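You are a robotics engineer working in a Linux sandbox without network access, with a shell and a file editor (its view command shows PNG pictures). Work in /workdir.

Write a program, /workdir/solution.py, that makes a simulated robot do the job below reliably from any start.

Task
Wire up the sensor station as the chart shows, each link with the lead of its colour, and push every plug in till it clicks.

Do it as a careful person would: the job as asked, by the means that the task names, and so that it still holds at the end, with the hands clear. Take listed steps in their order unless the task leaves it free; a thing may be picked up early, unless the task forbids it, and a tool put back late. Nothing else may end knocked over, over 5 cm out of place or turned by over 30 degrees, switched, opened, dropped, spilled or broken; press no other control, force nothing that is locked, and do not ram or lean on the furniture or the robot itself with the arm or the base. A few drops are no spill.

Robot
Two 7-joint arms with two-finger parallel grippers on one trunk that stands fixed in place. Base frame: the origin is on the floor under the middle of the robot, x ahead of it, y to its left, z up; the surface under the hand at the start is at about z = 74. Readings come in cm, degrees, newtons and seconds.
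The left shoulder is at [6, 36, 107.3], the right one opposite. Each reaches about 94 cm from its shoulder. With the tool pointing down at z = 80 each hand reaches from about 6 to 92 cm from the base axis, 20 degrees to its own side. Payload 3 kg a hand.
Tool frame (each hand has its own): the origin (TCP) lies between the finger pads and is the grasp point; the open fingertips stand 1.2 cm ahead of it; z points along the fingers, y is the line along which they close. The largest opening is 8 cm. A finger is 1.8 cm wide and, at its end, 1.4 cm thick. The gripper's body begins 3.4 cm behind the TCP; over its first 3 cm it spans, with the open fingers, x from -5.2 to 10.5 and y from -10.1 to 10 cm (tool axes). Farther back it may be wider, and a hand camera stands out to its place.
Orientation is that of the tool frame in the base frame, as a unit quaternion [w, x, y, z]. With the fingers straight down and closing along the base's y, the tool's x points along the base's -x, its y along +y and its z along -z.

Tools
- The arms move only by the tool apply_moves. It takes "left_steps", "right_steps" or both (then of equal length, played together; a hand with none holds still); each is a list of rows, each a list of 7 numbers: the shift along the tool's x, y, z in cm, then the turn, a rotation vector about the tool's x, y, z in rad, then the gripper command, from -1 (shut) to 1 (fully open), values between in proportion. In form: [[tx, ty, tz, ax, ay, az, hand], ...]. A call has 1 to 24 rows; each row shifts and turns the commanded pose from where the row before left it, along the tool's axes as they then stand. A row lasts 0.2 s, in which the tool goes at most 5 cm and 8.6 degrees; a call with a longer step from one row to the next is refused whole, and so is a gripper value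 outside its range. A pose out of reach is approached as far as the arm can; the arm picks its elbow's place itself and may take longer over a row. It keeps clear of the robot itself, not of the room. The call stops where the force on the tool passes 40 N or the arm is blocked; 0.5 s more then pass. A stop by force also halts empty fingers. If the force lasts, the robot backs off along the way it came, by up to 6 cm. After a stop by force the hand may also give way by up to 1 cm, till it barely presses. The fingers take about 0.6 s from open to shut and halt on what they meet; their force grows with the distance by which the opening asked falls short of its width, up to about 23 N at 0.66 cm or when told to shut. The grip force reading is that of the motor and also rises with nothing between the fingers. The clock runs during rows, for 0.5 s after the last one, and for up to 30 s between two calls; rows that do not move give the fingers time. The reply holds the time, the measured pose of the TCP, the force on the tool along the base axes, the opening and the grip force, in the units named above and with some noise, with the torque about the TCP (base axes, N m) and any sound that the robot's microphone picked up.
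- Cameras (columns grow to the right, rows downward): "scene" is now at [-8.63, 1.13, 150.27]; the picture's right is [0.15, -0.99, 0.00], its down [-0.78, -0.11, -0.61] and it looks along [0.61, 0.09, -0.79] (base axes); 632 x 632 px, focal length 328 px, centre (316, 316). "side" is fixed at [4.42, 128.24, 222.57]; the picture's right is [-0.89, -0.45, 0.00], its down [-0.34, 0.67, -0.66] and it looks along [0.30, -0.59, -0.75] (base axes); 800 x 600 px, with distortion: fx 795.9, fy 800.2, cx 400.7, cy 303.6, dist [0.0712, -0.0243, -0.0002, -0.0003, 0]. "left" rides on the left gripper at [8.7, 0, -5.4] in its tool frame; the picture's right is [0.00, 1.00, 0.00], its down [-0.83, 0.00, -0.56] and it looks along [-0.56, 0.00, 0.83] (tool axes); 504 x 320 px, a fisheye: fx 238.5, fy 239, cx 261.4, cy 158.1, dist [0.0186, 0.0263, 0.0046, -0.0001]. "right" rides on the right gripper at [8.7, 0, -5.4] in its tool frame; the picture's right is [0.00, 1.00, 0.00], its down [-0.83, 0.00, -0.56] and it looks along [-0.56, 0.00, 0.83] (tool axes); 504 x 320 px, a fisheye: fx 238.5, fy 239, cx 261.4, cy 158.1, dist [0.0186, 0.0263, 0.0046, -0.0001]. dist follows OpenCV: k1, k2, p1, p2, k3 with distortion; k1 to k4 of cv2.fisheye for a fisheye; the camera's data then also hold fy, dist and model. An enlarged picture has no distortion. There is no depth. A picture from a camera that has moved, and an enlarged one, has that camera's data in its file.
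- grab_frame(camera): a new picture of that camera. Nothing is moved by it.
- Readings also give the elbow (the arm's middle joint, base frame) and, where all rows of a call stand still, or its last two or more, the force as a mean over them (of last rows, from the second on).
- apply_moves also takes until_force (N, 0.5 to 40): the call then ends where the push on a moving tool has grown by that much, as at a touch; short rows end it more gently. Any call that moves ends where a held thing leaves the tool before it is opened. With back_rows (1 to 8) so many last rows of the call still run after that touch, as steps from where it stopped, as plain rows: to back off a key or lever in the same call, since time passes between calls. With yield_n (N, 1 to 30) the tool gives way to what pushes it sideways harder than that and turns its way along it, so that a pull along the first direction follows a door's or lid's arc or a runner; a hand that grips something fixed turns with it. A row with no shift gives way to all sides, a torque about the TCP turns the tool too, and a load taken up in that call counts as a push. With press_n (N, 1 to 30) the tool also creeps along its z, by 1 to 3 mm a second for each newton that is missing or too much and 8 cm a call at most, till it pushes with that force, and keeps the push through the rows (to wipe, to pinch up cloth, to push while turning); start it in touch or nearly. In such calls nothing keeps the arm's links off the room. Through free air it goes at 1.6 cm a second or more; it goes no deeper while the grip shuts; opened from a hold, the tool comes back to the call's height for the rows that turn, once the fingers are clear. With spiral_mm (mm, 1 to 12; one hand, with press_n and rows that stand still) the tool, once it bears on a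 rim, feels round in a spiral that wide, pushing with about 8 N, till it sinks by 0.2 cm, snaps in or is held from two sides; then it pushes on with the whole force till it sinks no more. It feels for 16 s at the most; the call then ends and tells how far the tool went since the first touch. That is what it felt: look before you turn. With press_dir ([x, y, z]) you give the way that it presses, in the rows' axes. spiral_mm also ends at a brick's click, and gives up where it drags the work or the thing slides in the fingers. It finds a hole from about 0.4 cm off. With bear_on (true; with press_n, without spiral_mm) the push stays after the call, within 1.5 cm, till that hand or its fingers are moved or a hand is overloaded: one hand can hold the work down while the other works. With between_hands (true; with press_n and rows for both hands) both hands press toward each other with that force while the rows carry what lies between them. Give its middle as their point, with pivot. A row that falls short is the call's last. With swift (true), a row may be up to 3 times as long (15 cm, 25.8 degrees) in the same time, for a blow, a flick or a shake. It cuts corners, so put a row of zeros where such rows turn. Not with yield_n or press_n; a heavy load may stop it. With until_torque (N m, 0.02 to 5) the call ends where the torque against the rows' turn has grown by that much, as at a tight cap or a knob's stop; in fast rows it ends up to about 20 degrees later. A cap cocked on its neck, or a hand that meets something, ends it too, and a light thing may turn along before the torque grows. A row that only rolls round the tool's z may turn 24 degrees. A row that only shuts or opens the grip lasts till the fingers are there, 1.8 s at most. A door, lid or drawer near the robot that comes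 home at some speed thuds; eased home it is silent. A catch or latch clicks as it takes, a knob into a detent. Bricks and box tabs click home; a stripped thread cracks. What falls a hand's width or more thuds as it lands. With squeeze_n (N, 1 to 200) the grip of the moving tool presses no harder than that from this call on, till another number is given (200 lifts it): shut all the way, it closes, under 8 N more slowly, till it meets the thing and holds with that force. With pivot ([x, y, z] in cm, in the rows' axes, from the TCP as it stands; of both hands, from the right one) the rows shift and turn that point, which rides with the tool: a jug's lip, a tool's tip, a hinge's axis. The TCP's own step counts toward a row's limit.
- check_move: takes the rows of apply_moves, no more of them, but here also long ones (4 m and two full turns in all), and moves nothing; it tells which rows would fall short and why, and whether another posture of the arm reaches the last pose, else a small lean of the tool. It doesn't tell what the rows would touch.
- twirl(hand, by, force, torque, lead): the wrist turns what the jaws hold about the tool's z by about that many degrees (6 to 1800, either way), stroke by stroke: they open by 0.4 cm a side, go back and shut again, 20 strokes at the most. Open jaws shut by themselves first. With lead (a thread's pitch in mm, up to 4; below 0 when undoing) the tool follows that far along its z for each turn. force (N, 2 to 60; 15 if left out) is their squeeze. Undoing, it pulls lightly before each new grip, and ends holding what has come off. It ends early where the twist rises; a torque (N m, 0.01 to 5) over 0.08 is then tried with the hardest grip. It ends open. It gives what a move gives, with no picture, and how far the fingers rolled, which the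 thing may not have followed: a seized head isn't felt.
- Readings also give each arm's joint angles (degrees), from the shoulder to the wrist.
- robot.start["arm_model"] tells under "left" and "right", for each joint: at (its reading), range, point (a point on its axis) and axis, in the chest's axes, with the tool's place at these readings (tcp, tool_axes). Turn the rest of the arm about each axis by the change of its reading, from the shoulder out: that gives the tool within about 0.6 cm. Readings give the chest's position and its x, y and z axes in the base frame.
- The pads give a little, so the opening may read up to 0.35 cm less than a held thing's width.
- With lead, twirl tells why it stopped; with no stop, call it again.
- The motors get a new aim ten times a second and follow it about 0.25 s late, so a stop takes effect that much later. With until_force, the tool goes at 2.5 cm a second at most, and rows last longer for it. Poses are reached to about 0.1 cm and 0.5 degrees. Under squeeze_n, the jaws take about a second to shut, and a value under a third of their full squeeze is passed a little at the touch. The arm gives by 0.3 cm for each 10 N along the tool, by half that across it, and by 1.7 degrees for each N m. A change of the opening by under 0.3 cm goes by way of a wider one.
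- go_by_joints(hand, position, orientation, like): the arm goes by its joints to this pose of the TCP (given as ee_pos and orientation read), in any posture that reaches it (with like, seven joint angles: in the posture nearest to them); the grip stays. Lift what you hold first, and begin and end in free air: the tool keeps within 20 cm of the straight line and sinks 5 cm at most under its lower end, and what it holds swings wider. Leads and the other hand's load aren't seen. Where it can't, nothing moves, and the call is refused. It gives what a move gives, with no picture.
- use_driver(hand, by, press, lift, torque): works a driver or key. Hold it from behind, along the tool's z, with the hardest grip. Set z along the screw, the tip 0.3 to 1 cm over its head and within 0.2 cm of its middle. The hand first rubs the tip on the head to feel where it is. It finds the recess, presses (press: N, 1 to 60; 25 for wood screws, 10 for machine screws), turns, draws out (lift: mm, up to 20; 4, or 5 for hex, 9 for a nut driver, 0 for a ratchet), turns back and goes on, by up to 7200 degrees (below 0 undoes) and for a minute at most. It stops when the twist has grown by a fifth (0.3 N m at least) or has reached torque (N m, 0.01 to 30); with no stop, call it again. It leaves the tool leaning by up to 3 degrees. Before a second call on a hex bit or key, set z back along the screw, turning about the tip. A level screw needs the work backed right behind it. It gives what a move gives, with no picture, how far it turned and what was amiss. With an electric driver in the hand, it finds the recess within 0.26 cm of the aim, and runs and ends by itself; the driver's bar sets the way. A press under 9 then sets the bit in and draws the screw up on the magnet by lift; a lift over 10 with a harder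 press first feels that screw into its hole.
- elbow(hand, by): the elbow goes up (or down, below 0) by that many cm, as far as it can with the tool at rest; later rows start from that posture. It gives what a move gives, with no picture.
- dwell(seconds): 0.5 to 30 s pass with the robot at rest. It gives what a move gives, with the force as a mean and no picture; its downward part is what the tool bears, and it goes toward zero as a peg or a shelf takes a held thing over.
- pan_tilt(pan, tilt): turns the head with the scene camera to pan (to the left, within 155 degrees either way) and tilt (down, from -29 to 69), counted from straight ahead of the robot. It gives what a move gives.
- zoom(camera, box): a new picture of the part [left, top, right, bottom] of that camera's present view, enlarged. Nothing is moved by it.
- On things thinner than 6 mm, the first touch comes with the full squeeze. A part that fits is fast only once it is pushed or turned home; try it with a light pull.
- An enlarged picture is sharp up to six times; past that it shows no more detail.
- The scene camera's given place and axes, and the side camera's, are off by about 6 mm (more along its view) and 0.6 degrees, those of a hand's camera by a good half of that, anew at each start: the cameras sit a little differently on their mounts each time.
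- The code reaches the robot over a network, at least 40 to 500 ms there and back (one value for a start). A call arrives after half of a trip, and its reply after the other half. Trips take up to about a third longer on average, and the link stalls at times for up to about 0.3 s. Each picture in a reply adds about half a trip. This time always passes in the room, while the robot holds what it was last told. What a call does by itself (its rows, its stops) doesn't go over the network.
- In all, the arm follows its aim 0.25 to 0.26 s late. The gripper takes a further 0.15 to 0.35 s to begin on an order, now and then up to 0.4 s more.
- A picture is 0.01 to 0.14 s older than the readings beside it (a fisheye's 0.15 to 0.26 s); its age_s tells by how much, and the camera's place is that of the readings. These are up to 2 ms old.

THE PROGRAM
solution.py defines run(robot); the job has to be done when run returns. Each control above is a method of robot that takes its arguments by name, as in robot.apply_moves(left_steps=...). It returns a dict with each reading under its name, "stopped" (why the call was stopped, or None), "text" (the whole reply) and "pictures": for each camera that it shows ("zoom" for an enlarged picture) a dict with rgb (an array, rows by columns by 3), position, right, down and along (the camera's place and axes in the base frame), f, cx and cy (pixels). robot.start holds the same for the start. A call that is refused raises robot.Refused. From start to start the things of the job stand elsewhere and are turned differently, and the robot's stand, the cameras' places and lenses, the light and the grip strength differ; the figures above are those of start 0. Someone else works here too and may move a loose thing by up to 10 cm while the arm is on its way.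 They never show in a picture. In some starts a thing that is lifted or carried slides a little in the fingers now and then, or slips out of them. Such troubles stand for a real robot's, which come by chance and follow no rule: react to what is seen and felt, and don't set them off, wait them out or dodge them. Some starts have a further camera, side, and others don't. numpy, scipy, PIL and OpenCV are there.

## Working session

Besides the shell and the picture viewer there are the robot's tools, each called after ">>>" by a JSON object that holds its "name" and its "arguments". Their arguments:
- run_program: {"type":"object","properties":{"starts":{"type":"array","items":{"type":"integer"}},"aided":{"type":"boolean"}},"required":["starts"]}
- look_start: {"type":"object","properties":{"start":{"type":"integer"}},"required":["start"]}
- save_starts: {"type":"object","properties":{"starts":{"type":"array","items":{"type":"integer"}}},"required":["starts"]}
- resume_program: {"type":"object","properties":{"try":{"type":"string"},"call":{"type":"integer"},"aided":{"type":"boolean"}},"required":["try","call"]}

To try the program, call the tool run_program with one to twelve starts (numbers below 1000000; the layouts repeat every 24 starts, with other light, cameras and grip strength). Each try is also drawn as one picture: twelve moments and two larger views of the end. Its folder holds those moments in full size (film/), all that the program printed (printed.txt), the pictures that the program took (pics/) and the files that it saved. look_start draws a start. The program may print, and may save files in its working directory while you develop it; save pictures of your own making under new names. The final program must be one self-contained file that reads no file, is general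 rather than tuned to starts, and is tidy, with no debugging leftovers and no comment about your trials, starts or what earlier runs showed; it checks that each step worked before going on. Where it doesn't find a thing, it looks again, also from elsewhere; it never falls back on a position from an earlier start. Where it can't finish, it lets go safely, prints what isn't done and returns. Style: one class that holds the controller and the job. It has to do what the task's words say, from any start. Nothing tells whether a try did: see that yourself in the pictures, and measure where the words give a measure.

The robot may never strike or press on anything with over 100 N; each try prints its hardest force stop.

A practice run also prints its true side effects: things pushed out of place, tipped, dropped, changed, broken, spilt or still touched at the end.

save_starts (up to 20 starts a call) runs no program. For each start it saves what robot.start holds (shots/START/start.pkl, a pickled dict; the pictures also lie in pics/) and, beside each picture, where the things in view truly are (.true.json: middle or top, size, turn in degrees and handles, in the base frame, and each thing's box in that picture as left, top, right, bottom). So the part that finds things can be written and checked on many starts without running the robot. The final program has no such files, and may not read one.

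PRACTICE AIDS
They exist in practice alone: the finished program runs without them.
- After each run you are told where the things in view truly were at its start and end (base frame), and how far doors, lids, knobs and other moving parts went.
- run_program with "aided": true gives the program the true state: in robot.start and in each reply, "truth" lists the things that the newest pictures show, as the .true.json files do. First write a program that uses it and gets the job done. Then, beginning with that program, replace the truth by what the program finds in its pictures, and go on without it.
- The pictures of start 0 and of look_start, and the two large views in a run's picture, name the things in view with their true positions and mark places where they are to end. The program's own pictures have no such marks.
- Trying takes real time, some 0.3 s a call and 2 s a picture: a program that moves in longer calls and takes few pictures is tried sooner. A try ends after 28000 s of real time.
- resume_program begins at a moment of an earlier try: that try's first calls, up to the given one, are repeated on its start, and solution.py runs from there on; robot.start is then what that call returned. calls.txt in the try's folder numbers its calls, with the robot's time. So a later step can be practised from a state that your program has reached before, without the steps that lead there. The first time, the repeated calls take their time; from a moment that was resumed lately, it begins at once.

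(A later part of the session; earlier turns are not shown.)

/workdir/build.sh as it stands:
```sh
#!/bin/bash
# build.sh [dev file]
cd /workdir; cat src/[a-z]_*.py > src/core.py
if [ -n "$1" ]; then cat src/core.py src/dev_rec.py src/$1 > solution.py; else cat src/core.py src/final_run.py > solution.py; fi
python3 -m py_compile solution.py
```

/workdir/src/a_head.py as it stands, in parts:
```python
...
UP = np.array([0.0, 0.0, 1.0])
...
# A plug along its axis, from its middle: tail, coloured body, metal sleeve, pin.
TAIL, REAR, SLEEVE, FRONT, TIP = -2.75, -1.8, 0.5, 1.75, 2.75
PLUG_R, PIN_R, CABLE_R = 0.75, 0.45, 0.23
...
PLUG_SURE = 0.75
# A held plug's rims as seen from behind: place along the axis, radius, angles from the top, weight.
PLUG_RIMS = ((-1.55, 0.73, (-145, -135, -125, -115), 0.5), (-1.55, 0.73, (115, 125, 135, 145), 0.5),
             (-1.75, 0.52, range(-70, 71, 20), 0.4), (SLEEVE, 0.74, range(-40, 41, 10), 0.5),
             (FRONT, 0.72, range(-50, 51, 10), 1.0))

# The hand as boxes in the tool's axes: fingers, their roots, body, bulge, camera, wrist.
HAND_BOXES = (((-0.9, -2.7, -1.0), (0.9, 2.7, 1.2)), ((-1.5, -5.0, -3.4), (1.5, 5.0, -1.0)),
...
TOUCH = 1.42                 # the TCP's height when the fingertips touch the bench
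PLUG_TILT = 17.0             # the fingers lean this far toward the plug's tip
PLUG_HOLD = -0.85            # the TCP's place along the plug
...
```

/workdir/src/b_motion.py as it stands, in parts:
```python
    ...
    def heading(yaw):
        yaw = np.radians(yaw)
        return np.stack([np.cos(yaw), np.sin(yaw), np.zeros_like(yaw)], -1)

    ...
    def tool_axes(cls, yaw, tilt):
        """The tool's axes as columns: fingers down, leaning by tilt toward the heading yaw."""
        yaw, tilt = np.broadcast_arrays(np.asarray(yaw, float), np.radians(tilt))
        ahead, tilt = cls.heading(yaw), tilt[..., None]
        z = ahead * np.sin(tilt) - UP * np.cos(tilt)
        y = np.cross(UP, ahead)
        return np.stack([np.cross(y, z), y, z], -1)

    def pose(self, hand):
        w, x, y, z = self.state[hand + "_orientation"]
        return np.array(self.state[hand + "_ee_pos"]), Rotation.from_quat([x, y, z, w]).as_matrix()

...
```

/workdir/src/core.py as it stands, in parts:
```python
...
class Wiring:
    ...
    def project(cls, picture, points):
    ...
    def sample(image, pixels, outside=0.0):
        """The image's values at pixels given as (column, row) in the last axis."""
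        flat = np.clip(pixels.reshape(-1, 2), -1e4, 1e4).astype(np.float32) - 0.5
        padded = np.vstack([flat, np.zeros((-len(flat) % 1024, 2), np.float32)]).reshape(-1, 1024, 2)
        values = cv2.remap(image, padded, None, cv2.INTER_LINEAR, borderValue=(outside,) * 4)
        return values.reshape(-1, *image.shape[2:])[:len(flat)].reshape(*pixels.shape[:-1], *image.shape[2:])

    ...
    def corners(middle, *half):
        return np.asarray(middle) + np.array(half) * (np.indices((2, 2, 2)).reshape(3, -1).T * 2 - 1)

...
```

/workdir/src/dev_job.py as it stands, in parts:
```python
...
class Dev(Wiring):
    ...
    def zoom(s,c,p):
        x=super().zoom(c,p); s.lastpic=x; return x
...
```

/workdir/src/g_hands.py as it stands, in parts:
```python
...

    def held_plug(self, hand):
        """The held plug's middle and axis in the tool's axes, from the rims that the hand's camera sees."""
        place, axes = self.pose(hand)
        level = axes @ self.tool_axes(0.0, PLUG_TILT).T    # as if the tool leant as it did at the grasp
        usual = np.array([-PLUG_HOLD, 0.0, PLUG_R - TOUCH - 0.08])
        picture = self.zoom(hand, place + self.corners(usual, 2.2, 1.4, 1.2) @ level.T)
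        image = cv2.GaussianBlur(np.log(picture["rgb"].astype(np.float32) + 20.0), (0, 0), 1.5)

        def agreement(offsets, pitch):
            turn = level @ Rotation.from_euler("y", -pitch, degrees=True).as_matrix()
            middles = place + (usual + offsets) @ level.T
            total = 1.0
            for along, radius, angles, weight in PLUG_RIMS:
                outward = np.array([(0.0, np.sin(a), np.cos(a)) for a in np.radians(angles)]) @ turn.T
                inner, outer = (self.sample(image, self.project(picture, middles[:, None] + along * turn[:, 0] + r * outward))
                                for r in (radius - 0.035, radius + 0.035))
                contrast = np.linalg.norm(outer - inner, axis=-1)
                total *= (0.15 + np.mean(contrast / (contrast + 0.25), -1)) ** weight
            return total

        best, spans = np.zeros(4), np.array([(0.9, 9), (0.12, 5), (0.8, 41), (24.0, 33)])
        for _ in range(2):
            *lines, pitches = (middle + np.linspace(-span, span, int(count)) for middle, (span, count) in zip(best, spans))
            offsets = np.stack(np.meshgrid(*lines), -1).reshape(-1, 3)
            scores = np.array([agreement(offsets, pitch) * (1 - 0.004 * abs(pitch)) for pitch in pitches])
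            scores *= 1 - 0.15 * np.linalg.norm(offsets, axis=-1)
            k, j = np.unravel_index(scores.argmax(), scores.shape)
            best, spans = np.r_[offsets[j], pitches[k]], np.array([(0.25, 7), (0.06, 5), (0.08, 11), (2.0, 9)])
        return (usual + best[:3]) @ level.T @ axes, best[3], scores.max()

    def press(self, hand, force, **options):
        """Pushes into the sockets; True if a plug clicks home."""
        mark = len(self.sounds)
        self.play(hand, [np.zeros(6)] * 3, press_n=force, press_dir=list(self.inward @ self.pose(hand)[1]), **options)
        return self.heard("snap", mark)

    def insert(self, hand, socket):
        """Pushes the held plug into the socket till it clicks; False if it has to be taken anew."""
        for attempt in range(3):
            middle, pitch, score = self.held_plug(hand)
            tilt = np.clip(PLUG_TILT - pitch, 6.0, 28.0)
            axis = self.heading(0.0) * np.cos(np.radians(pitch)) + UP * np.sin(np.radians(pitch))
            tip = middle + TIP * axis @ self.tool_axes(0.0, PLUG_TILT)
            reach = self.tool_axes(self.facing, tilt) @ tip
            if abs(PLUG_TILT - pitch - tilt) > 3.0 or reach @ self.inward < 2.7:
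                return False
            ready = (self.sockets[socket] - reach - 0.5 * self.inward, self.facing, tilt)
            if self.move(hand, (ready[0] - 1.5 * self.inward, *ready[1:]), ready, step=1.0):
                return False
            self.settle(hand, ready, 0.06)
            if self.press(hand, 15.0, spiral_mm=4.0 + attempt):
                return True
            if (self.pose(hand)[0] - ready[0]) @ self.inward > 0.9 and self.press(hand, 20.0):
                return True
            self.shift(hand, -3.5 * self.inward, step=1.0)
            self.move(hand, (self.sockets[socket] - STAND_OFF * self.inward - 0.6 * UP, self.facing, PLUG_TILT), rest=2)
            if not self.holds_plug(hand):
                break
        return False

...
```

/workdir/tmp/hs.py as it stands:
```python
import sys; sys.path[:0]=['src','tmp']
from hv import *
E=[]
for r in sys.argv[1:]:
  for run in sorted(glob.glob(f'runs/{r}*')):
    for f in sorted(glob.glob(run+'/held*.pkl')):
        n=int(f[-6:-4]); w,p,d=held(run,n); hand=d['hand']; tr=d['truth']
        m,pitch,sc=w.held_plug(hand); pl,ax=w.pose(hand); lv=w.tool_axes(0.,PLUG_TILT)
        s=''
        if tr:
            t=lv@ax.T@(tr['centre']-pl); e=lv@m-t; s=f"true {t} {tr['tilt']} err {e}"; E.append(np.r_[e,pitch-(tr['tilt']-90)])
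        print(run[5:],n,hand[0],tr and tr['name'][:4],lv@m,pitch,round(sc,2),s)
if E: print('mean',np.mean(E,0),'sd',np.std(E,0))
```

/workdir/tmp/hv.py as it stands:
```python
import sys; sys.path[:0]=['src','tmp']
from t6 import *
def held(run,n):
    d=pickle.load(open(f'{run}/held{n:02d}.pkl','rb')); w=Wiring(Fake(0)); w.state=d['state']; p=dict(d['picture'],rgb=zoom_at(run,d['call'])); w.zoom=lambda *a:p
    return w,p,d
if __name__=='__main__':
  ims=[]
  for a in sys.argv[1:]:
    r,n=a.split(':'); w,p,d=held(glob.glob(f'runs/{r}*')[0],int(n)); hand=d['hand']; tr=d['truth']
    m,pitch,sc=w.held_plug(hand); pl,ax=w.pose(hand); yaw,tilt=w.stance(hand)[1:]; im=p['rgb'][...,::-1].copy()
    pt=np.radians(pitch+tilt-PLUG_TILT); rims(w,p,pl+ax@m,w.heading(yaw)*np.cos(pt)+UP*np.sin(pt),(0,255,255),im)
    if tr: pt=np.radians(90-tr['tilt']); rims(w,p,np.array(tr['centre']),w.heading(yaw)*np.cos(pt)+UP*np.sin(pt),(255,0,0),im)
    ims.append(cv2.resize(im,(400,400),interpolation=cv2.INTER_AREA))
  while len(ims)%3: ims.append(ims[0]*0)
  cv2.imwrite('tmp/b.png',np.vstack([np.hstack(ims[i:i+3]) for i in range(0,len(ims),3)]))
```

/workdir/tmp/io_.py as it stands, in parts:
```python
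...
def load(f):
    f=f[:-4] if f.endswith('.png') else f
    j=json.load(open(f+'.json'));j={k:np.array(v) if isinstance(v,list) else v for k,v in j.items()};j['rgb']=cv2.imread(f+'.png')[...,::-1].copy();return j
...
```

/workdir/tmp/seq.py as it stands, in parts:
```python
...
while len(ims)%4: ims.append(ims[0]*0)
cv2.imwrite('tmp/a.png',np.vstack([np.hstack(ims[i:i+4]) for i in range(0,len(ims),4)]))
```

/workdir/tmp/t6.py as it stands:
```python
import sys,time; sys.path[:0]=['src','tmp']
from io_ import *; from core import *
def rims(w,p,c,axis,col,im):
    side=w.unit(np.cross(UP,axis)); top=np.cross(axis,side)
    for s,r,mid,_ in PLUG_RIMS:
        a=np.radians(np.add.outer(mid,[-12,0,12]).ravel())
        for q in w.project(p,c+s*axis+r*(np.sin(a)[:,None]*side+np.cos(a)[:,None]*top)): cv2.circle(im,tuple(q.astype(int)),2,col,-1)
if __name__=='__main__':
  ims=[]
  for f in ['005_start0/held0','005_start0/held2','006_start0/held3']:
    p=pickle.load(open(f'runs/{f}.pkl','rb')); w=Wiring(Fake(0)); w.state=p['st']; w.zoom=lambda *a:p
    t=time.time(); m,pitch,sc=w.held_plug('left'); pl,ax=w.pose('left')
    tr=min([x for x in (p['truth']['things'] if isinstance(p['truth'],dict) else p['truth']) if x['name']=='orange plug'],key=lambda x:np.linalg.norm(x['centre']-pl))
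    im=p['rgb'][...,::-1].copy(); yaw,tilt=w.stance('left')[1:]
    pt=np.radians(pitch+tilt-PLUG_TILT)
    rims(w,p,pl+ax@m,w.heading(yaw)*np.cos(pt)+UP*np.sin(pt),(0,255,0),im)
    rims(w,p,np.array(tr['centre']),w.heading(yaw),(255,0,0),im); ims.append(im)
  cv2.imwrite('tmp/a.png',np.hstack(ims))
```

```bash
cd /workdir; cat > tmp/st.sh <<'E'
#!/bin/bash
# brief step list
for r in "$@"; do for d in runs/$r*; do echo "== $d"; grep -v -e 'heard: snap' -e 'press 15.00 -> True' -e ' held ' -e 'grasp.*True.*w 1.[34]' -e put_down $d/steps.txt | sed -e 's/ 7[45]\.[0-9]\]/]/g' -e 's/\([0-9]\)\.[0-9][0-9]\([ )]\)/\1\2/g' -e 's/grasp (.*) -> /grasp /' | cut -c1-130; done; done
E
chmod +x tmp/st.sh; tmp/st.sh 013
```

```text
== runs/013_start14
#41 t60 v1 plug_in 0 right ([73.5 -34.2] -32 0) 0
#64 t101 v3 plug_in 0 right ([64.6 -29.8] -25 1) 3
#88 t149 v5 plug_in 3 left ([76.1 55.4] 2 0) 7
#109 t194 v7 plug_in 3 left ([72.0 54.6] 29 0) 4
#130 t236 v9 drag 1 right ([72.8 -20.8] 80 28) ([65.3 -35.8] 80 28)
   #140 t254 grasp True at ([71.3 -20.9] 94 28) w 0.34
#149 t273 v11 drag 1 right ([77.6 -27.8] 50 3) ([77.6 -35.3] 20 3)
   #159 t294 grasp True at ([76.3 -29.4] 55 2) w 0.35
#167 t308 v13 drag 1 right ([79.4 -23.6] 70 28) ([74.4 -41.1] 70 28)
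   #177 t328 grasp True at ([79.0 -23.4] 64 28) w 0.33
#186 t348 v15 plug_in 1 right ([84.5 -34.2] 67 0) 1
#207 t390 v17 plug_in 1 right ([67.5 -34.8] -42 0) 2
#231 t433 v19 drag 2 left ([68.4 41.3] -76 28) ([60.9 61.3] -76 28)
   #239 t453 grasp True at ([68.6 41.3] -71 28) w 0.3
#249 t474 v21 drag 2 left ([74.6 54.4] -45 3) ([74.6 59.4] -15 3)
   #259 t499 grasp True at ([73.2 56.6] -49 3) w 0.38
Traceback (most recent call last):
  File "solution.py", line 1099, in run
    try: w.wire()
         ~~~~~~^^
  File "solution.py", line 1031, in wire
    raise RuntimeError("no way to take hold of a lead")
RuntimeError: no way to take hold of a lead

== runs/013_start21
#35 t44 v1 drag 0 right ([66.5 -38.8] 9 3) ([71.5 -38.8] 9 3)
   #43 t60 grasp True at ([64.6 -39.2] 12 3) w 0.35
#51 t74 v3 plug_in 0 right ([79.4 -36.7] 17 1) 0
#73 t111 v5 drag 0 right ([66.4 -30.6] -42 3) ([71.4 -38.1] -42 3)
   #81 t128 grasp True at ([64.4 -28.9] -39 2) w 0.32
#90 t144 v7 drag 0 right ([73.4 -37.9] -33 3) ([63.4 -40.4] -3 3)
   #98 t159 grasp True at ([71.3 -36.7] -31 3) w 0.37
#107 t174 v9 plug_in 0 right ([68.5 -43.6] -56 1) 3
#127 t215 v11 drag 1 right ([85.5 -27.2] 59 28) ([80.5 -39.7] -0 28)
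   #137 t234 grasp True at ([83.8 -29.1] 56 14) w 0.34
#146 t250 v13 drag 1 right ([80.7 -24.6] 67 28) ([78.2 -34.6] 37 28)
   #155 t268 grasp True at ([78.8 -26.2] 65 2) w 0.35
#163 t282 v15 plug_in 1 right ([84.8 -29.9] 36 0) 1
#184 t320 v17 plug_in 1 right ([74.8 -37.9] -42 1) 2
#204 t359 v19 drag 2 left ([64.7 45.0] -9 3) ([57.2 60.0] -9 3)
   #211 t377 grasp True at ([62.6 44.4] -4 2) w 0.39
#220 t394 v21 plug_in 2 left ([73.0 56.7] -2 0) 6
#240 t430 v23 drag 2 left ([64.4 41.0] 5 28) ([61.9 51.0] 5 28)
   #247 t444 grasp True at ([61.9 39.5] 19 27) w 0.29
#256 t459 v25 drag 2 left ([61.1 41.5] 25 28) ([61.1 49.0] 25 28)
   #265 t474 grasp True at ([59.7 39.9] 36 28) w 0.34
#274 t489 v27 plug_in 2 left ([71.5 51.2] 40 0) 5
#294 t525 v29 drag 3 left ([89.4 44.8] -5 28) ([76.9 57.3] -5 28)
   #302 t542 grasp True at ([87.3 44.6] -6 15) w 0.34
#311 t559 v31 drag 3 left ([82.6 42.5] -129 3) ([62.6 57.5] -99 3)
#317 t573 v33 drag 3 left ([67.6 43.1] -74 15) ([57.6 68.1] -74 15)
   #326 t590 grasp True at ([68.1 45.3] -97 3) w 0.38
#336 t612 v35 plug_in 3 left ([77.7 53.8] -32 0) 7
   #351 t649 press 15 -> False at ([66.3 32.9 78.7] 1 16) w 1.39
   #352 t650 press 20 -> True at ([66.5 32.9 78.7] 1 16) w 1.39
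#358 t657 v37 plug_in 3 left ([72.5 63.1] 33 0) 4
```

```bash
cd /workdir; python3 tmp/rv.py 013_start14 23 22 20 | cut -c1-200; grep -h held runs/013*/steps.txt | wc -l; python3 tmp/hs.py 013
```

```text
view 23 call 267 [0, 1, 2, 3, 4, 7]
   (() 8.30)
view 22 call 251 [0, 1, 2, 3, 4, 7]
view 20 call 233 [0, 1, 2, 3, 4, 7]
14
013_start14 1 r gree [ 0.12  0.06 -0.68] -12.0 0.46 true [ 0.69 -0.01 -0.73] 90 err [-0.57  0.07  0.05]
013_start14 2 r gree [ 1.67  0.06 -1.21] 1.5 0.48 true [ 0.69  0.05 -0.76] 90 err [ 0.97  0.01 -0.46]
013_start14 3 l oran [ 1.47 -0.09 -1.19] 0.0 0.44 true [ 1.26  0.02 -0.81] 91 err [ 0.2  -0.11 -0.38]
013_start14 4 l oran [ 1.16 -0.06 -1.18] 0.0 0.53 true [ 1.13 -0.03 -0.79] 90 err [ 0.03 -0.03 -0.39]
013_start14 5 r purp [-0.13  0.03 -0.58] -13.0 0.42 true [ 0.6   0.01 -0.72] 90 err [-0.73  0.02  0.14]
013_start14 6 r purp [ 1.27  0.06 -1.17] 2.5 0.52 true [ 0.52 -0.01 -0.74] 90 err [ 0.76  0.07 -0.42]
013_start21 1 r gree [ 0.62 -0.09 -0.83] -7.5 0.41 true [ 1.04 -0.03 -0.84] 94 err [-0.42 -0.06  0.01]
013_start21 2 r gree [ 1.69 -0.09 -0.96] 2.5 0.51 true [ 0.94  0.01 -0.65] 90 err [ 0.75 -0.1  -0.3 ]
013_start21 3 r purp [ 0.17 -0.12 -0.51] -10.5 0.37 true [ 1.14  0.03 -0.69] 90 err [-0.97 -0.15  0.18]
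013_start21 4 r purp [ 1.67 -0.12 -1.09] 5.5 0.57 true [ 0.93  0.02 -0.82] 93 err [ 0.74 -0.14 -0.28]
013_start21 5 l grey [ 0.99 -0.03 -0.57] 1.5 0.49 true [ 0.84  0.01 -0.54] 90 err [ 0.15 -0.04 -0.04]
013_start21 6 l grey [ 0.79 -0.03 -0.68] 0.5 0.58 true [ 0.74  0.   -0.69] 90 err [ 0.05 -0.03  0.01]
013_start21 7 l oran [ 1.38 -0.03 -0.65] 1.5 0.51 true [ 0.89  0.04 -0.57] 91 err [ 0.5  -0.07 -0.07]
013_start21 8 l oran [ 0.99 -0.03 -0.76] 0.0 0.61 true [ 0.93  0.02 -0.78] 90 err [ 0.06 -0.05  0.02]
mean [ 0.11 -0.04 -0.14 -2.61] sd [0.58 0.07 0.22 5.89]
```

View /workdir/tmp/a.png

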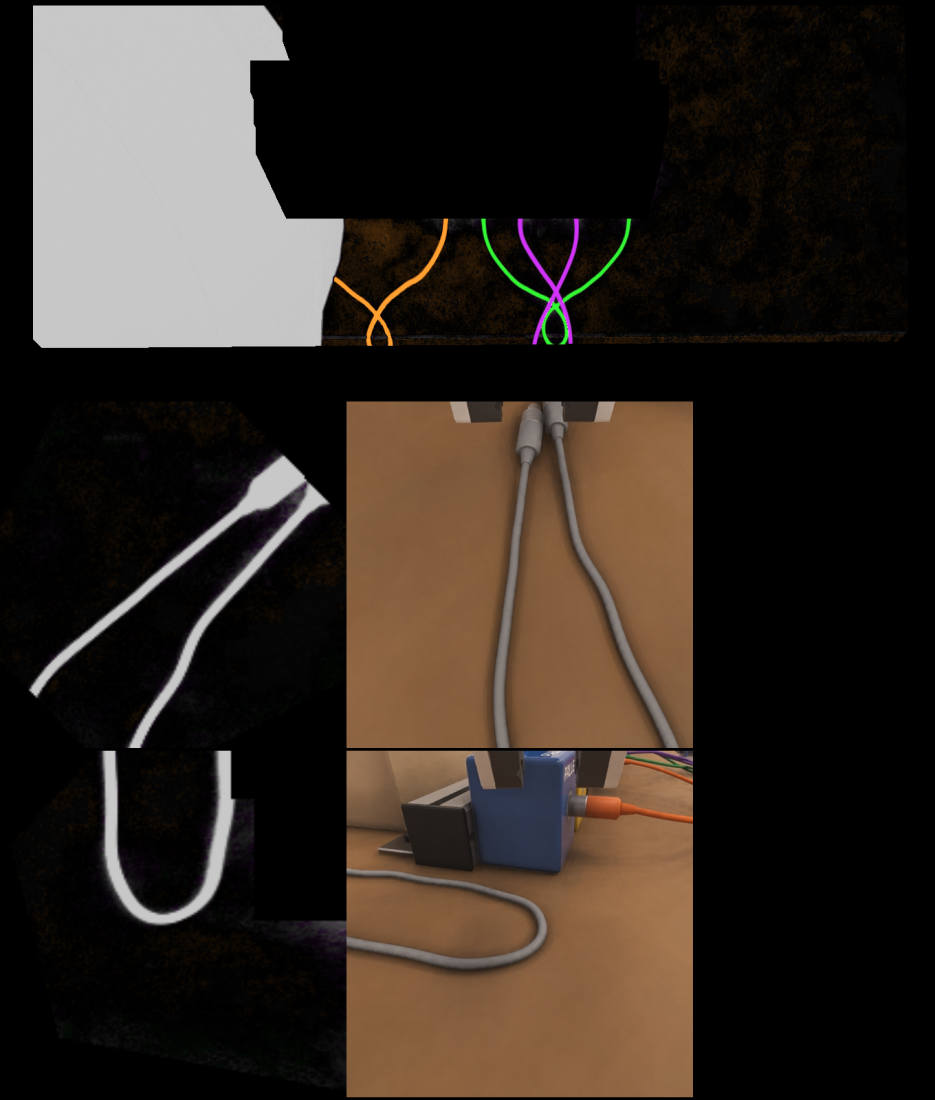

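```bash
cd /workdir; cat > tmp/d2.py <<'E'
import sys; sys.path[:0]=['src','tmp']
from io_ import *
for run in ['runs/012_start1','runs/013_start14','runs/013_start21']:
    d=pickle.load(open(run+'/view01.pkl','rb'))['vars']; s=d['sockets']; yc=round(s[:,1].mean()/5)*5
    e=s-np.c_[np.full(8,69.05),yc+np.array([-23,-15.5,-7.8,-2.6,2.6,7.8,15.5,23]),np.full(8,78.)]
    print(run,'R',e[:4].mean(0),'L',e[4:].mean(0),{k[0]:np.r_[v[:3],np.degrees(v[3:])] for k,v in d['mount_error'].items() if k!='scene'})
L=pickle.load(open('runs/013_start14/log.pkl','rb'))
for i,(n,kw,r) in enumerate(L):
    if n=='apply_moves' and 'left_steps' in kw and (r['left_ee_pos'][0]<32 or i>230 and len(kw['left_steps'])>12): print(i,r['left_ee_pos'],r['left_joint angles'],r['left_elbow'])
print(L[0][2]['arm_model']['left'] if 0 else [(j['range']) for j in L[0][2]['arm_model']['left']['joints']])
E
python3 tmp/d2.py
```

```text
runs/012_start1 R [-0.04  0.06  0.03] L [-0.2   0.   -0.02] {'l': array([ 0.46, -0.09, -0.03,  0.17,  0.07, -0.02]), 'r': array([ 0.05, -0.17,  0.3 , -0.12, -0.11,  0.04])}
runs/013_start14 R [ 0.    0.03 -0.08] L [-0.1  -0.03 -0.32] {'l': array([0.  , 0.16, 0.04, 0.01, 0.35, 0.09]), 'r': array([ 0.1 ,  0.06, -0.5 ,  0.23,  0.07,  0.18])}
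runs/013_start21 R [-0.05 -0.06  0.01] L [ 0.02 -0.    0.07] {'l': array([ 0.08, -0.23, -0.07,  0.23, -0.28, -0.08]), 'r': array([-0.13,  0.03, -0.2 , -0.07,  0.05,  0.28])}
1 [29.96, 60.28, 110.04] [-15.9, -43.1, -25.2, 149.7, -17.9, 71.5, -29.0] [-10.36, 34.68, 135.52]
38 [29.9, 60.2, 110.38] [-25.2, -41.1, -17.5, 149.6, -11.6, 70.6, -34.9] [-8.47, 31.67, 136.14]
106 [29.71, 59.81, 109.77] [-7.9, -47.2, -31.4, 150.3, -23.4, 73.6, -23.7] [-12.65, 37.93, 133.95]
127 [29.81, 60.02, 110.61] [13.0, -59.7, -44.9, 147.1, -37.5, 84.5, -9.8] [-16.35, 47.1, 128.07]
232 [68.4, 41.48, 82.56] [109.5, -68.9, -114.3, 108.4, -46.8, 45.0, -64.0] [23.15, 62.3, 115.68]
240 [65.36, 49.75, 78.17] [102.2, -71.8, -117.6, 108.3, -48.3, 44.8, -70.4] [20.21, 65.04, 113.41]
241 [61.1, 60.86, 78.05] [92.5, -72.9, -116.4, 104.5, -46.0, 53.4, -84.0] [14.82, 66.96, 113.03]
246 [29.85, 59.96, 110.0] [6.6, -54.6, -41.6, 148.5, -33.2, 80.0, -13.8] [-15.35, 44.26, 130.5]
250 [74.57, 53.93, 82.74] [128.9, -58.0, -133.2, 86.2, -45.3, 54.9, -38.0] [29.43, 55.36, 119.46]
260 [74.66, 59.47, 78.16] [131.4, -61.7, -141.0, 81.0, -43.5, 50.0, -13.6] [30.43, 55.76, 116.58]
264 [30.52, 59.75, 109.88] [95.0, 47.6, -145.8, 149.2, 25.8, 74.7, -67.7] [8.99, 16.67, 133.88]Traceback (most recent call last):
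  File "/workdir/tmp/d2.py", line 10, in <module>
    print(L[0][2]['arm_model']['left'] if 0 else [(j['range']) for j in L[0][2]['arm_model']['left']['joints']])
                                                                        ~~~~~~~~~~~~~~~~~~~~~~~~~~~~^^^^^^^^^^
KeyError: 'joints'
```

```bash
cd /workdir; python3 - <<'E'
p='/workdir/src/g_hands.py'; s=open(p).read()
a=s.index("    def held_plug("); b=s.index("    def press(")
s=s[:a]+'''    def held_plug(self, hand):
        """The held plug's tip in the tool's axes and its pitch, from the rims that the hand's camera sees."""
        place, axes = self.pose(hand)
        level = axes @ self.tool_axes(0.0, PLUG_TILT).T    # along, across and above a plug held as it was taken
        usual = place + level @ [-PLUG_HOLD, 0.0, PLUG_R - TOUCH - 0.08]
        picture = self.zoom(hand, usual + self.corners([0, 0, 0], 2.2, 1.4, 1.2) @ level.T)
        image = cv2.GaussianBlur(np.log(picture["rgb"].astype(np.float32) + 20.0), (0, 0), 1.5)
        offsets = np.stack(np.meshgrid(0.0, np.arange(-0.18, 0.19, 0.03), np.arange(-0.9, 0.91, 0.025)), -1).reshape(-1, 3)
        middles = usual + offsets @ level.T

        def ring(turn, along, radius, angles):
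            spots = np.array([(along, radius * np.sin(a), radius * np.cos(a)) for a in np.radians(angles)])
            return self.sample(image, self.project(picture, middles[:, None] + spots @ turn.T))

        def colourful(logs):
            return np.ptp(logs, axis=-1).mean(-1)

        best = (0.0, None, 0.0)
        for pitch in np.arange(-25.0, 25.1, 1.0):
            turn = level @ Rotation.from_euler("y", -pitch, degrees=True).as_matrix()
            scores = (1.0 - 0.012 * abs(pitch)) * (1.0 - 0.15 * np.abs(offsets[:, 2]))
            for along, radius, angles, weight in PLUG_RIMS:
                contrast = np.linalg.norm(ring(turn, along, radius + 0.035, angles)
                                          - ring(turn, along, radius - 0.035, angles), axis=-1)
                scores *= (0.15 + np.mean(contrast / (contrast + 0.25), -1)) ** weight
            sleeve, body = (colourful(ring(turn, along, PLUG_R, (-20, 0, 20))) for along in (1.15, -0.1))
            scores *= np.exp(np.clip(body - sleeve, -0.4, 0.3))
            if scores.max() > best[0]:
                best = (scores.max(), middles[scores.argmax()] + TIP * turn[:, 0], pitch)
        return (best[1] - place) @ axes, best[2], best[0]

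'''+s[b:]
s=s.replace('''            middle, pitch, score = self.held_plug(hand)
''','''            tip, pitch, score = self.held_plug(hand)
''').replace('''            axis = self.heading(0.0) * np.cos(np.radians(pitch)) + UP * np.sin(np.radians(pitch))
            tip = middle + TIP * axis @ self.tool_axes(0.0, PLUG_TILT)
''','')
open(p,'w').write(s)
E
./build.sh dev_job.py
cat > tmp/hs.py <<'E'
import sys; sys.path[:0]=['src','tmp']
from hv import *
E=[]; quiet='-q' in sys.argv
for r in sys.argv[1:]:
  for run in sorted(glob.glob(f'runs/{r}*')):
    S=pickle.load(open(run+'/view01.pkl','rb'))['vars']['sockets']
    for f in sorted(glob.glob(run+'/held*.pkl')):
        n=int(f[-6:-4]); w,p,d=held(run,n); hand=d['hand']; tr=d['truth']
        tip,pitch,sc=w.held_plug(hand)[:3]; pl,ax=w.pose(hand); lv=w.tool_axes(0.,PLUG_TILT); s=''
        if tr:
            tp=(tr['tilt']-90)*(1 if tr['yaw']>0 else -1)*SGN if 0 else tr['tilt']-90
            t=lv@ax.T@(tr['centre']-pl); k=np.linalg.norm(S-pl,axis=1).argmin()
            e=(lv@tip)[2]-(t[2]+TIP*np.sin(np.radians(tp)))-(S[k,2]-78); s=f"true {t} {tp} tiperr {e:.2f}"; E.append([e,pitch-tp])
        if not quiet or not tr or abs(e)>.22 or abs(pitch-tp)>3.5: print(run[5:],n,hand[0],tr and tr['name'][:4],lv@tip,pitch,round(sc,2),s)
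if E: print('n',len(E),'mean',np.mean(E,0),'sd',np.std(E,0))
E
python3 tmp/hs.py 012 013
```

```text
012_start1 1 r gree [ 3.59  0.03 -1.04] -5.0 0.44 true [ 0.79 -0.01 -0.75] 0 tiperr -0.28
012_start1 2 r gree [ 3.6  -0.   -0.55] 2.0 0.51 true [ 0.91 -0.02 -0.74] 4 tiperr -0.05
012_start1 3 l oran [ 3.6  -0.03 -0.77] -2.0 0.59 true [ 1.1  -0.05 -0.7 ] -1 tiperr 0.04
012_start1 4 l oran [ 3.6  -0.03 -0.85] -1.0 0.69 true [ 1.16 -0.01 -0.79] 0 tiperr -0.07
012_start1 5 r purp [ 3.59  0.03 -0.99] -5.0 0.4 true [ 0.73 -0.03 -0.75] 0 tiperr -0.28
012_start1 6 r purp [ 3.6  -0.03 -0.68] 0.0 0.56 true [ 0.8  -0.06 -0.74] 0 tiperr 0.02
013_start14 1 r gree [ 3.57  0.06 -1.41] -9.0 0.33 true [ 0.69 -0.01 -0.73] 0 tiperr -0.61
013_start14 2 r gree [ 3.6   0.03 -1.02] -2.0 0.53 true [ 0.69  0.05 -0.76] 0 tiperr -0.14
013_start14 3 l oran [ 3.6  -0.09 -1.12] -3.0 0.5 true [ 1.26  0.02 -0.81] 1 tiperr 0.08
013_start14 4 l oran [ 3.6  -0.06 -1.15] -2.0 0.63 true [ 1.13 -0.03 -0.79] 0 tiperr -0.08
013_start14 5 r purp [ 3.53  0.03 -1.47] -13.0 0.35 true [ 0.6   0.01 -0.72] 0 tiperr -0.69
013_start14 6 r purp [ 3.6   0.09 -1.  ] 0.0 0.65 true [ 0.52 -0.01 -0.74] 0 tiperr -0.18
013_start21 1 r gree [ 3.54 -0.09 -1.32] -12.0 0.41 true [ 1.04 -0.03 -0.84] 4 tiperr -0.66
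013_start21 2 r gree [ 3.6  -0.12 -0.72] 0.0 0.58 true [ 0.94  0.01 -0.65] 0 tiperr -0.10
013_start21 3 r purp [ 3.55 -0.09 -1.17] -11.0 0.37 true [ 1.14  0.03 -0.69] 0 tiperr -0.49
013_start21 4 r purp [ 3.6  -0.12 -0.71] 3.0 0.65 true [ 0.93  0.02 -0.82] 3 tiperr -0.05
013_start21 5 l grey [ 3.55  0.   -0.75] -11.0 0.43 true [ 0.84  0.01 -0.54] 0 tiperr -0.29
013_start21 6 l grey [ 3.6  -0.03 -0.65] 1.0 0.59 true [ 0.74  0.   -0.69] 0 tiperr -0.03
013_start21 7 l oran [ 3.6  -0.03 -0.53] 0.0 0.61 true [ 0.89  0.04 -0.57] 1 tiperr -0.07
013_start21 8 l oran [ 3.6  -0.03 -0.77] -1.0 0.79 true [ 0.93  0.02 -0.78] 0 tiperr -0.05
n 20 mean [-0.2  -4.15] sd [0.23 4.93]
```

```bash
cd /workdir; python3 - <<'E'
s=open('/workdir/tmp/hv.py').read()
s=s.replace("m,pitch,sc=w.held_plug(hand)","m,pitch,sc=w.held_plug(hand)[:3]").replace("rims(w,p,pl+ax@m,w.heading(yaw)*np.cos(pt)+UP*np.sin(pt),(0,255,255),im)","A=w.heading(yaw)*np.cos(pt)+UP*np.sin(pt); rims(w,p,pl+ax@m-TIP*A,A,(0,255,255),im)").replace("    if tr: pt","    if 0: pt").replace("%3","%4").replace("i+3","i+4").replace("len(ims),3","len(ims),4").replace("(400,400)","(380,380)")
open('/workdir/tmp/hv.py','w').write(s)
s=open('/workdir/tmp/t6.py').read()
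s=s.replace("np.add.outer(mid,[-12,0,12]).ravel()","list(mid)").replace(",2,col,-1)",",1,col,-1)")
open('/workdir/tmp/t6.py','w').write(s)
E
python3 tmp/hv.py 013_start14:1 013_start14:5 013_start21:{1,5}
```

```text
(no output)
```

View /workdir/tmp/b.png

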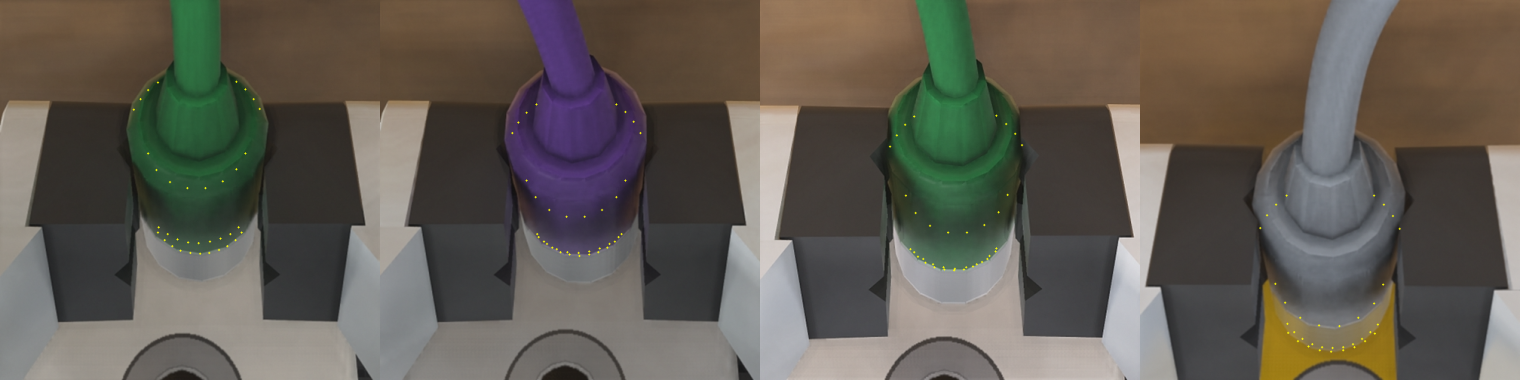

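```bash
cd /workdir; python3 - <<'E'
p='/workdir/src/g_hands.py'; s=open(p).read()
a=s.index("    def held_plug("); b=s.index("    def press(")
s=s[:a]+'''    def held_plug(self, hand):
        """The held plug's tip in the tool's axes and its pitch, from the rims that the hand's camera sees."""
        place, axes = self.pose(hand)
        level = axes @ self.tool_axes(0.0, PLUG_TILT).T    # along, across and above a plug held as it was taken
        usual = place + level @ [SHOULDER - PLUG_HOLD, 0.0, PLUG_R - TOUCH - 0.08]
        picture = self.zoom(hand, usual + self.corners([1.5, 0, 0], 2.2, 1.4, 1.2) @ level.T)
        image = cv2.GaussianBlur(np.log(picture["rgb"].astype(np.float32) + 20.0), (0, 0), 1.5)

        def rim(middles, radii, angles):
            """The colours just inside and just outside arcs round the middles; angles count from the top."""
            outward = np.outer(np.sin(np.radians(angles)), level[:, 1]) + np.outer(np.cos(np.radians(angles)), level[:, 2])
            return [self.sample(image, self.project(picture, middles[:, None] + np.multiply.outer(radii + side, outward)))
                    for side in (-0.035, 0.035)]

        def strength(step):
            return np.mean(np.maximum(step, 0) / (np.abs(step) + 0.2), -1)

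        def edge(inside, outside):
            return strength(np.linalg.norm(outside - inside, axis=-1))

        def colour_ends(inside, outside):
            return strength(np.ptp(inside, axis=-1) - np.ptp(outside, axis=-1))

        across, above, size = (x.ravel() for x in np.meshgrid(
            np.arange(-0.21, 0.22, 0.03), np.arange(-1.0, 1.01, 0.025), np.arange(0.91, 1.1, 0.03)))
        rears = usual + np.outer(across, level[:, 1]) + np.outer(above, level[:, 2])
        fit = (1.0 - 0.2 * np.abs(above)) * (1.0 - 2.0 * np.abs(size - 1.0))
        for side in (-1, 1):
            fit *= edge(*rim(rears, 0.73 * size, side * np.arange(85.0, 141.0, 5.0)))
        fit *= edge(*rim(rears - 0.2 * level[:, 0], 0.52 * size, np.arange(-70.0, 71.0, 10.0))) ** 0.5
        rear, size = rears[fit.argmax()], size[fit.argmax()]
        pitches = np.arange(-25.0, 25.1, 0.5)
        ways = np.outer(np.cos(np.radians(pitches)), level[:, 0]) + np.outer(np.sin(np.radians(pitches)), level[:, 2])
        sleeve, front = (rim(rear + (along - SHOULDER) * ways, radius * size, np.arange(-45.0, 46.0, 5.0))
                         for along, radius in ((SLEEVE, 0.74), (FRONT, 0.72)))
        lean = colour_ends(*sleeve) + np.maximum(edge(*front) - 2.0 * colour_ends(*front), 0)
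        best = np.argmax(lean * (1.0 - 0.015 * np.abs(pitches)))
        return (rear + (TIP - SHOULDER) * ways[best] - place) @ axes, pitches[best], min(fit.max() / 0.2, lean[best] / 0.5)

'''+s[b:]
open(p,'w').write(s)
p='/workdir/src/a_head.py'; s=open(p).read()
a=s.index("# A held plug's rims"); b=s.index('# The hand as boxes')
s=s[:a]+'\n'+s[b:]
s=s.replace("TAIL, REAR, SLEEVE, FRONT, TIP = -2.75, -1.8,","TAIL, SHOULDER, SLEEVE, FRONT, TIP = -2.75, -1.55,")
open(p,'w').write(s)
s=open('/workdir/tmp/t6.py').read()
s=s.replace("in PLUG_RIMS:","in ((SHOULDER,.73,list(range(85,141,8))+list(range(-85,-141,-8)),0),(SLEEVE,.74,range(-45,46,9),0),(FRONT,.72,range(-45,46,9),0)):")
open('/workdir/tmp/t6.py','w').write(s)
E
./build.sh dev_job.py; python3 tmp/hs.py 012 013 | cut -c5-
```

```text
start1 1 r gree [ 3.58  0.   -1.14] -5.5 1.27 true [ 0.79 -0.01 -0.75] 0 tiperr -0.38
start1 2 r gree [ 3.59 -0.   -0.44] 4.5 1.71 true [ 0.91 -0.02 -0.74] 4 tiperr 0.07
start1 3 l oran [ 3.6  -0.06 -0.62] 1.0 1.77 true [ 1.1  -0.05 -0.7 ] -1 tiperr 0.19
start1 4 l oran [ 3.59 -0.03 -0.9 ] -3.0 1.74 true [ 1.16 -0.01 -0.79] 0 tiperr -0.12
start1 5 r purp [ 3.6   0.   -0.68] 0.0 1.24 true [ 0.73 -0.03 -0.75] 0 tiperr 0.04
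start1 6 r purp [ 3.6  -0.03 -0.64] 0.5 2.18 true [ 0.8  -0.06 -0.74] 0 tiperr 0.06
start14 1 r gree [ 3.59  0.06 -1.  ] -3.0 1.22 true [ 0.69 -0.01 -0.73] 0 tiperr -0.21
start14 2 r gree [ 3.6   0.09 -0.99] -0.5 1.79 true [ 0.69  0.05 -0.76] 0 tiperr -0.11
start14 3 l oran [ 3.59 -0.09 -1.1 ] -3.0 1.61 true [ 1.26  0.02 -0.81] 1 tiperr 0.10
start14 4 l oran [ 3.59 -0.09 -1.19] -3.5 1.73 true [ 1.13 -0.03 -0.79] 0 tiperr -0.12
start14 5 r purp [ 3.6   0.03 -0.9 ] 0.0 1.56 true [ 0.6   0.01 -0.72] 0 tiperr -0.12
start14 6 r purp [ 3.6   0.06 -1.  ] 0.0 2.08 true [ 0.52 -0.01 -0.74] 0 tiperr -0.18
start21 1 r gree [ 3.59 -0.09 -0.58] 4.0 1.62 true [ 1.04 -0.03 -0.84] 4 tiperr 0.09
start21 2 r gree [ 3.6  -0.12 -0.62] 1.0 1.75 true [ 0.94  0.01 -0.65] 0 tiperr -0.00
start21 3 r purp [ 3.6  -0.12 -0.73] -2.0 1.32 true [ 1.14  0.03 -0.69] 0 tiperr -0.04
start21 4 r purp [ 3.59 -0.12 -0.64] 3.5 1.71 true [ 0.93  0.02 -0.82] 3 tiperr 0.02
start21 5 l grey [ 3.6  -0.   -0.51] 0.5 1.59 true [ 0.84  0.01 -0.54] 0 tiperr -0.05
start21 6 l grey [ 3.6  -0.03 -0.69] 0.5 1.81 true [ 0.74  0.   -0.69] 0 tiperr -0.06
start21 7 l oran [ 3.6  -0.03 -0.47] 1.0 1.79 true [ 0.89  0.04 -0.57] 1 tiperr -0.02
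start21 8 l oran [ 3.6  -0.03 -0.73] 0.0 2.15 true [ 0.93  0.02 -0.78] 0 tiperr -0.00
 mean [-0.04 -0.8 ] sd [0.13 1.93]
```

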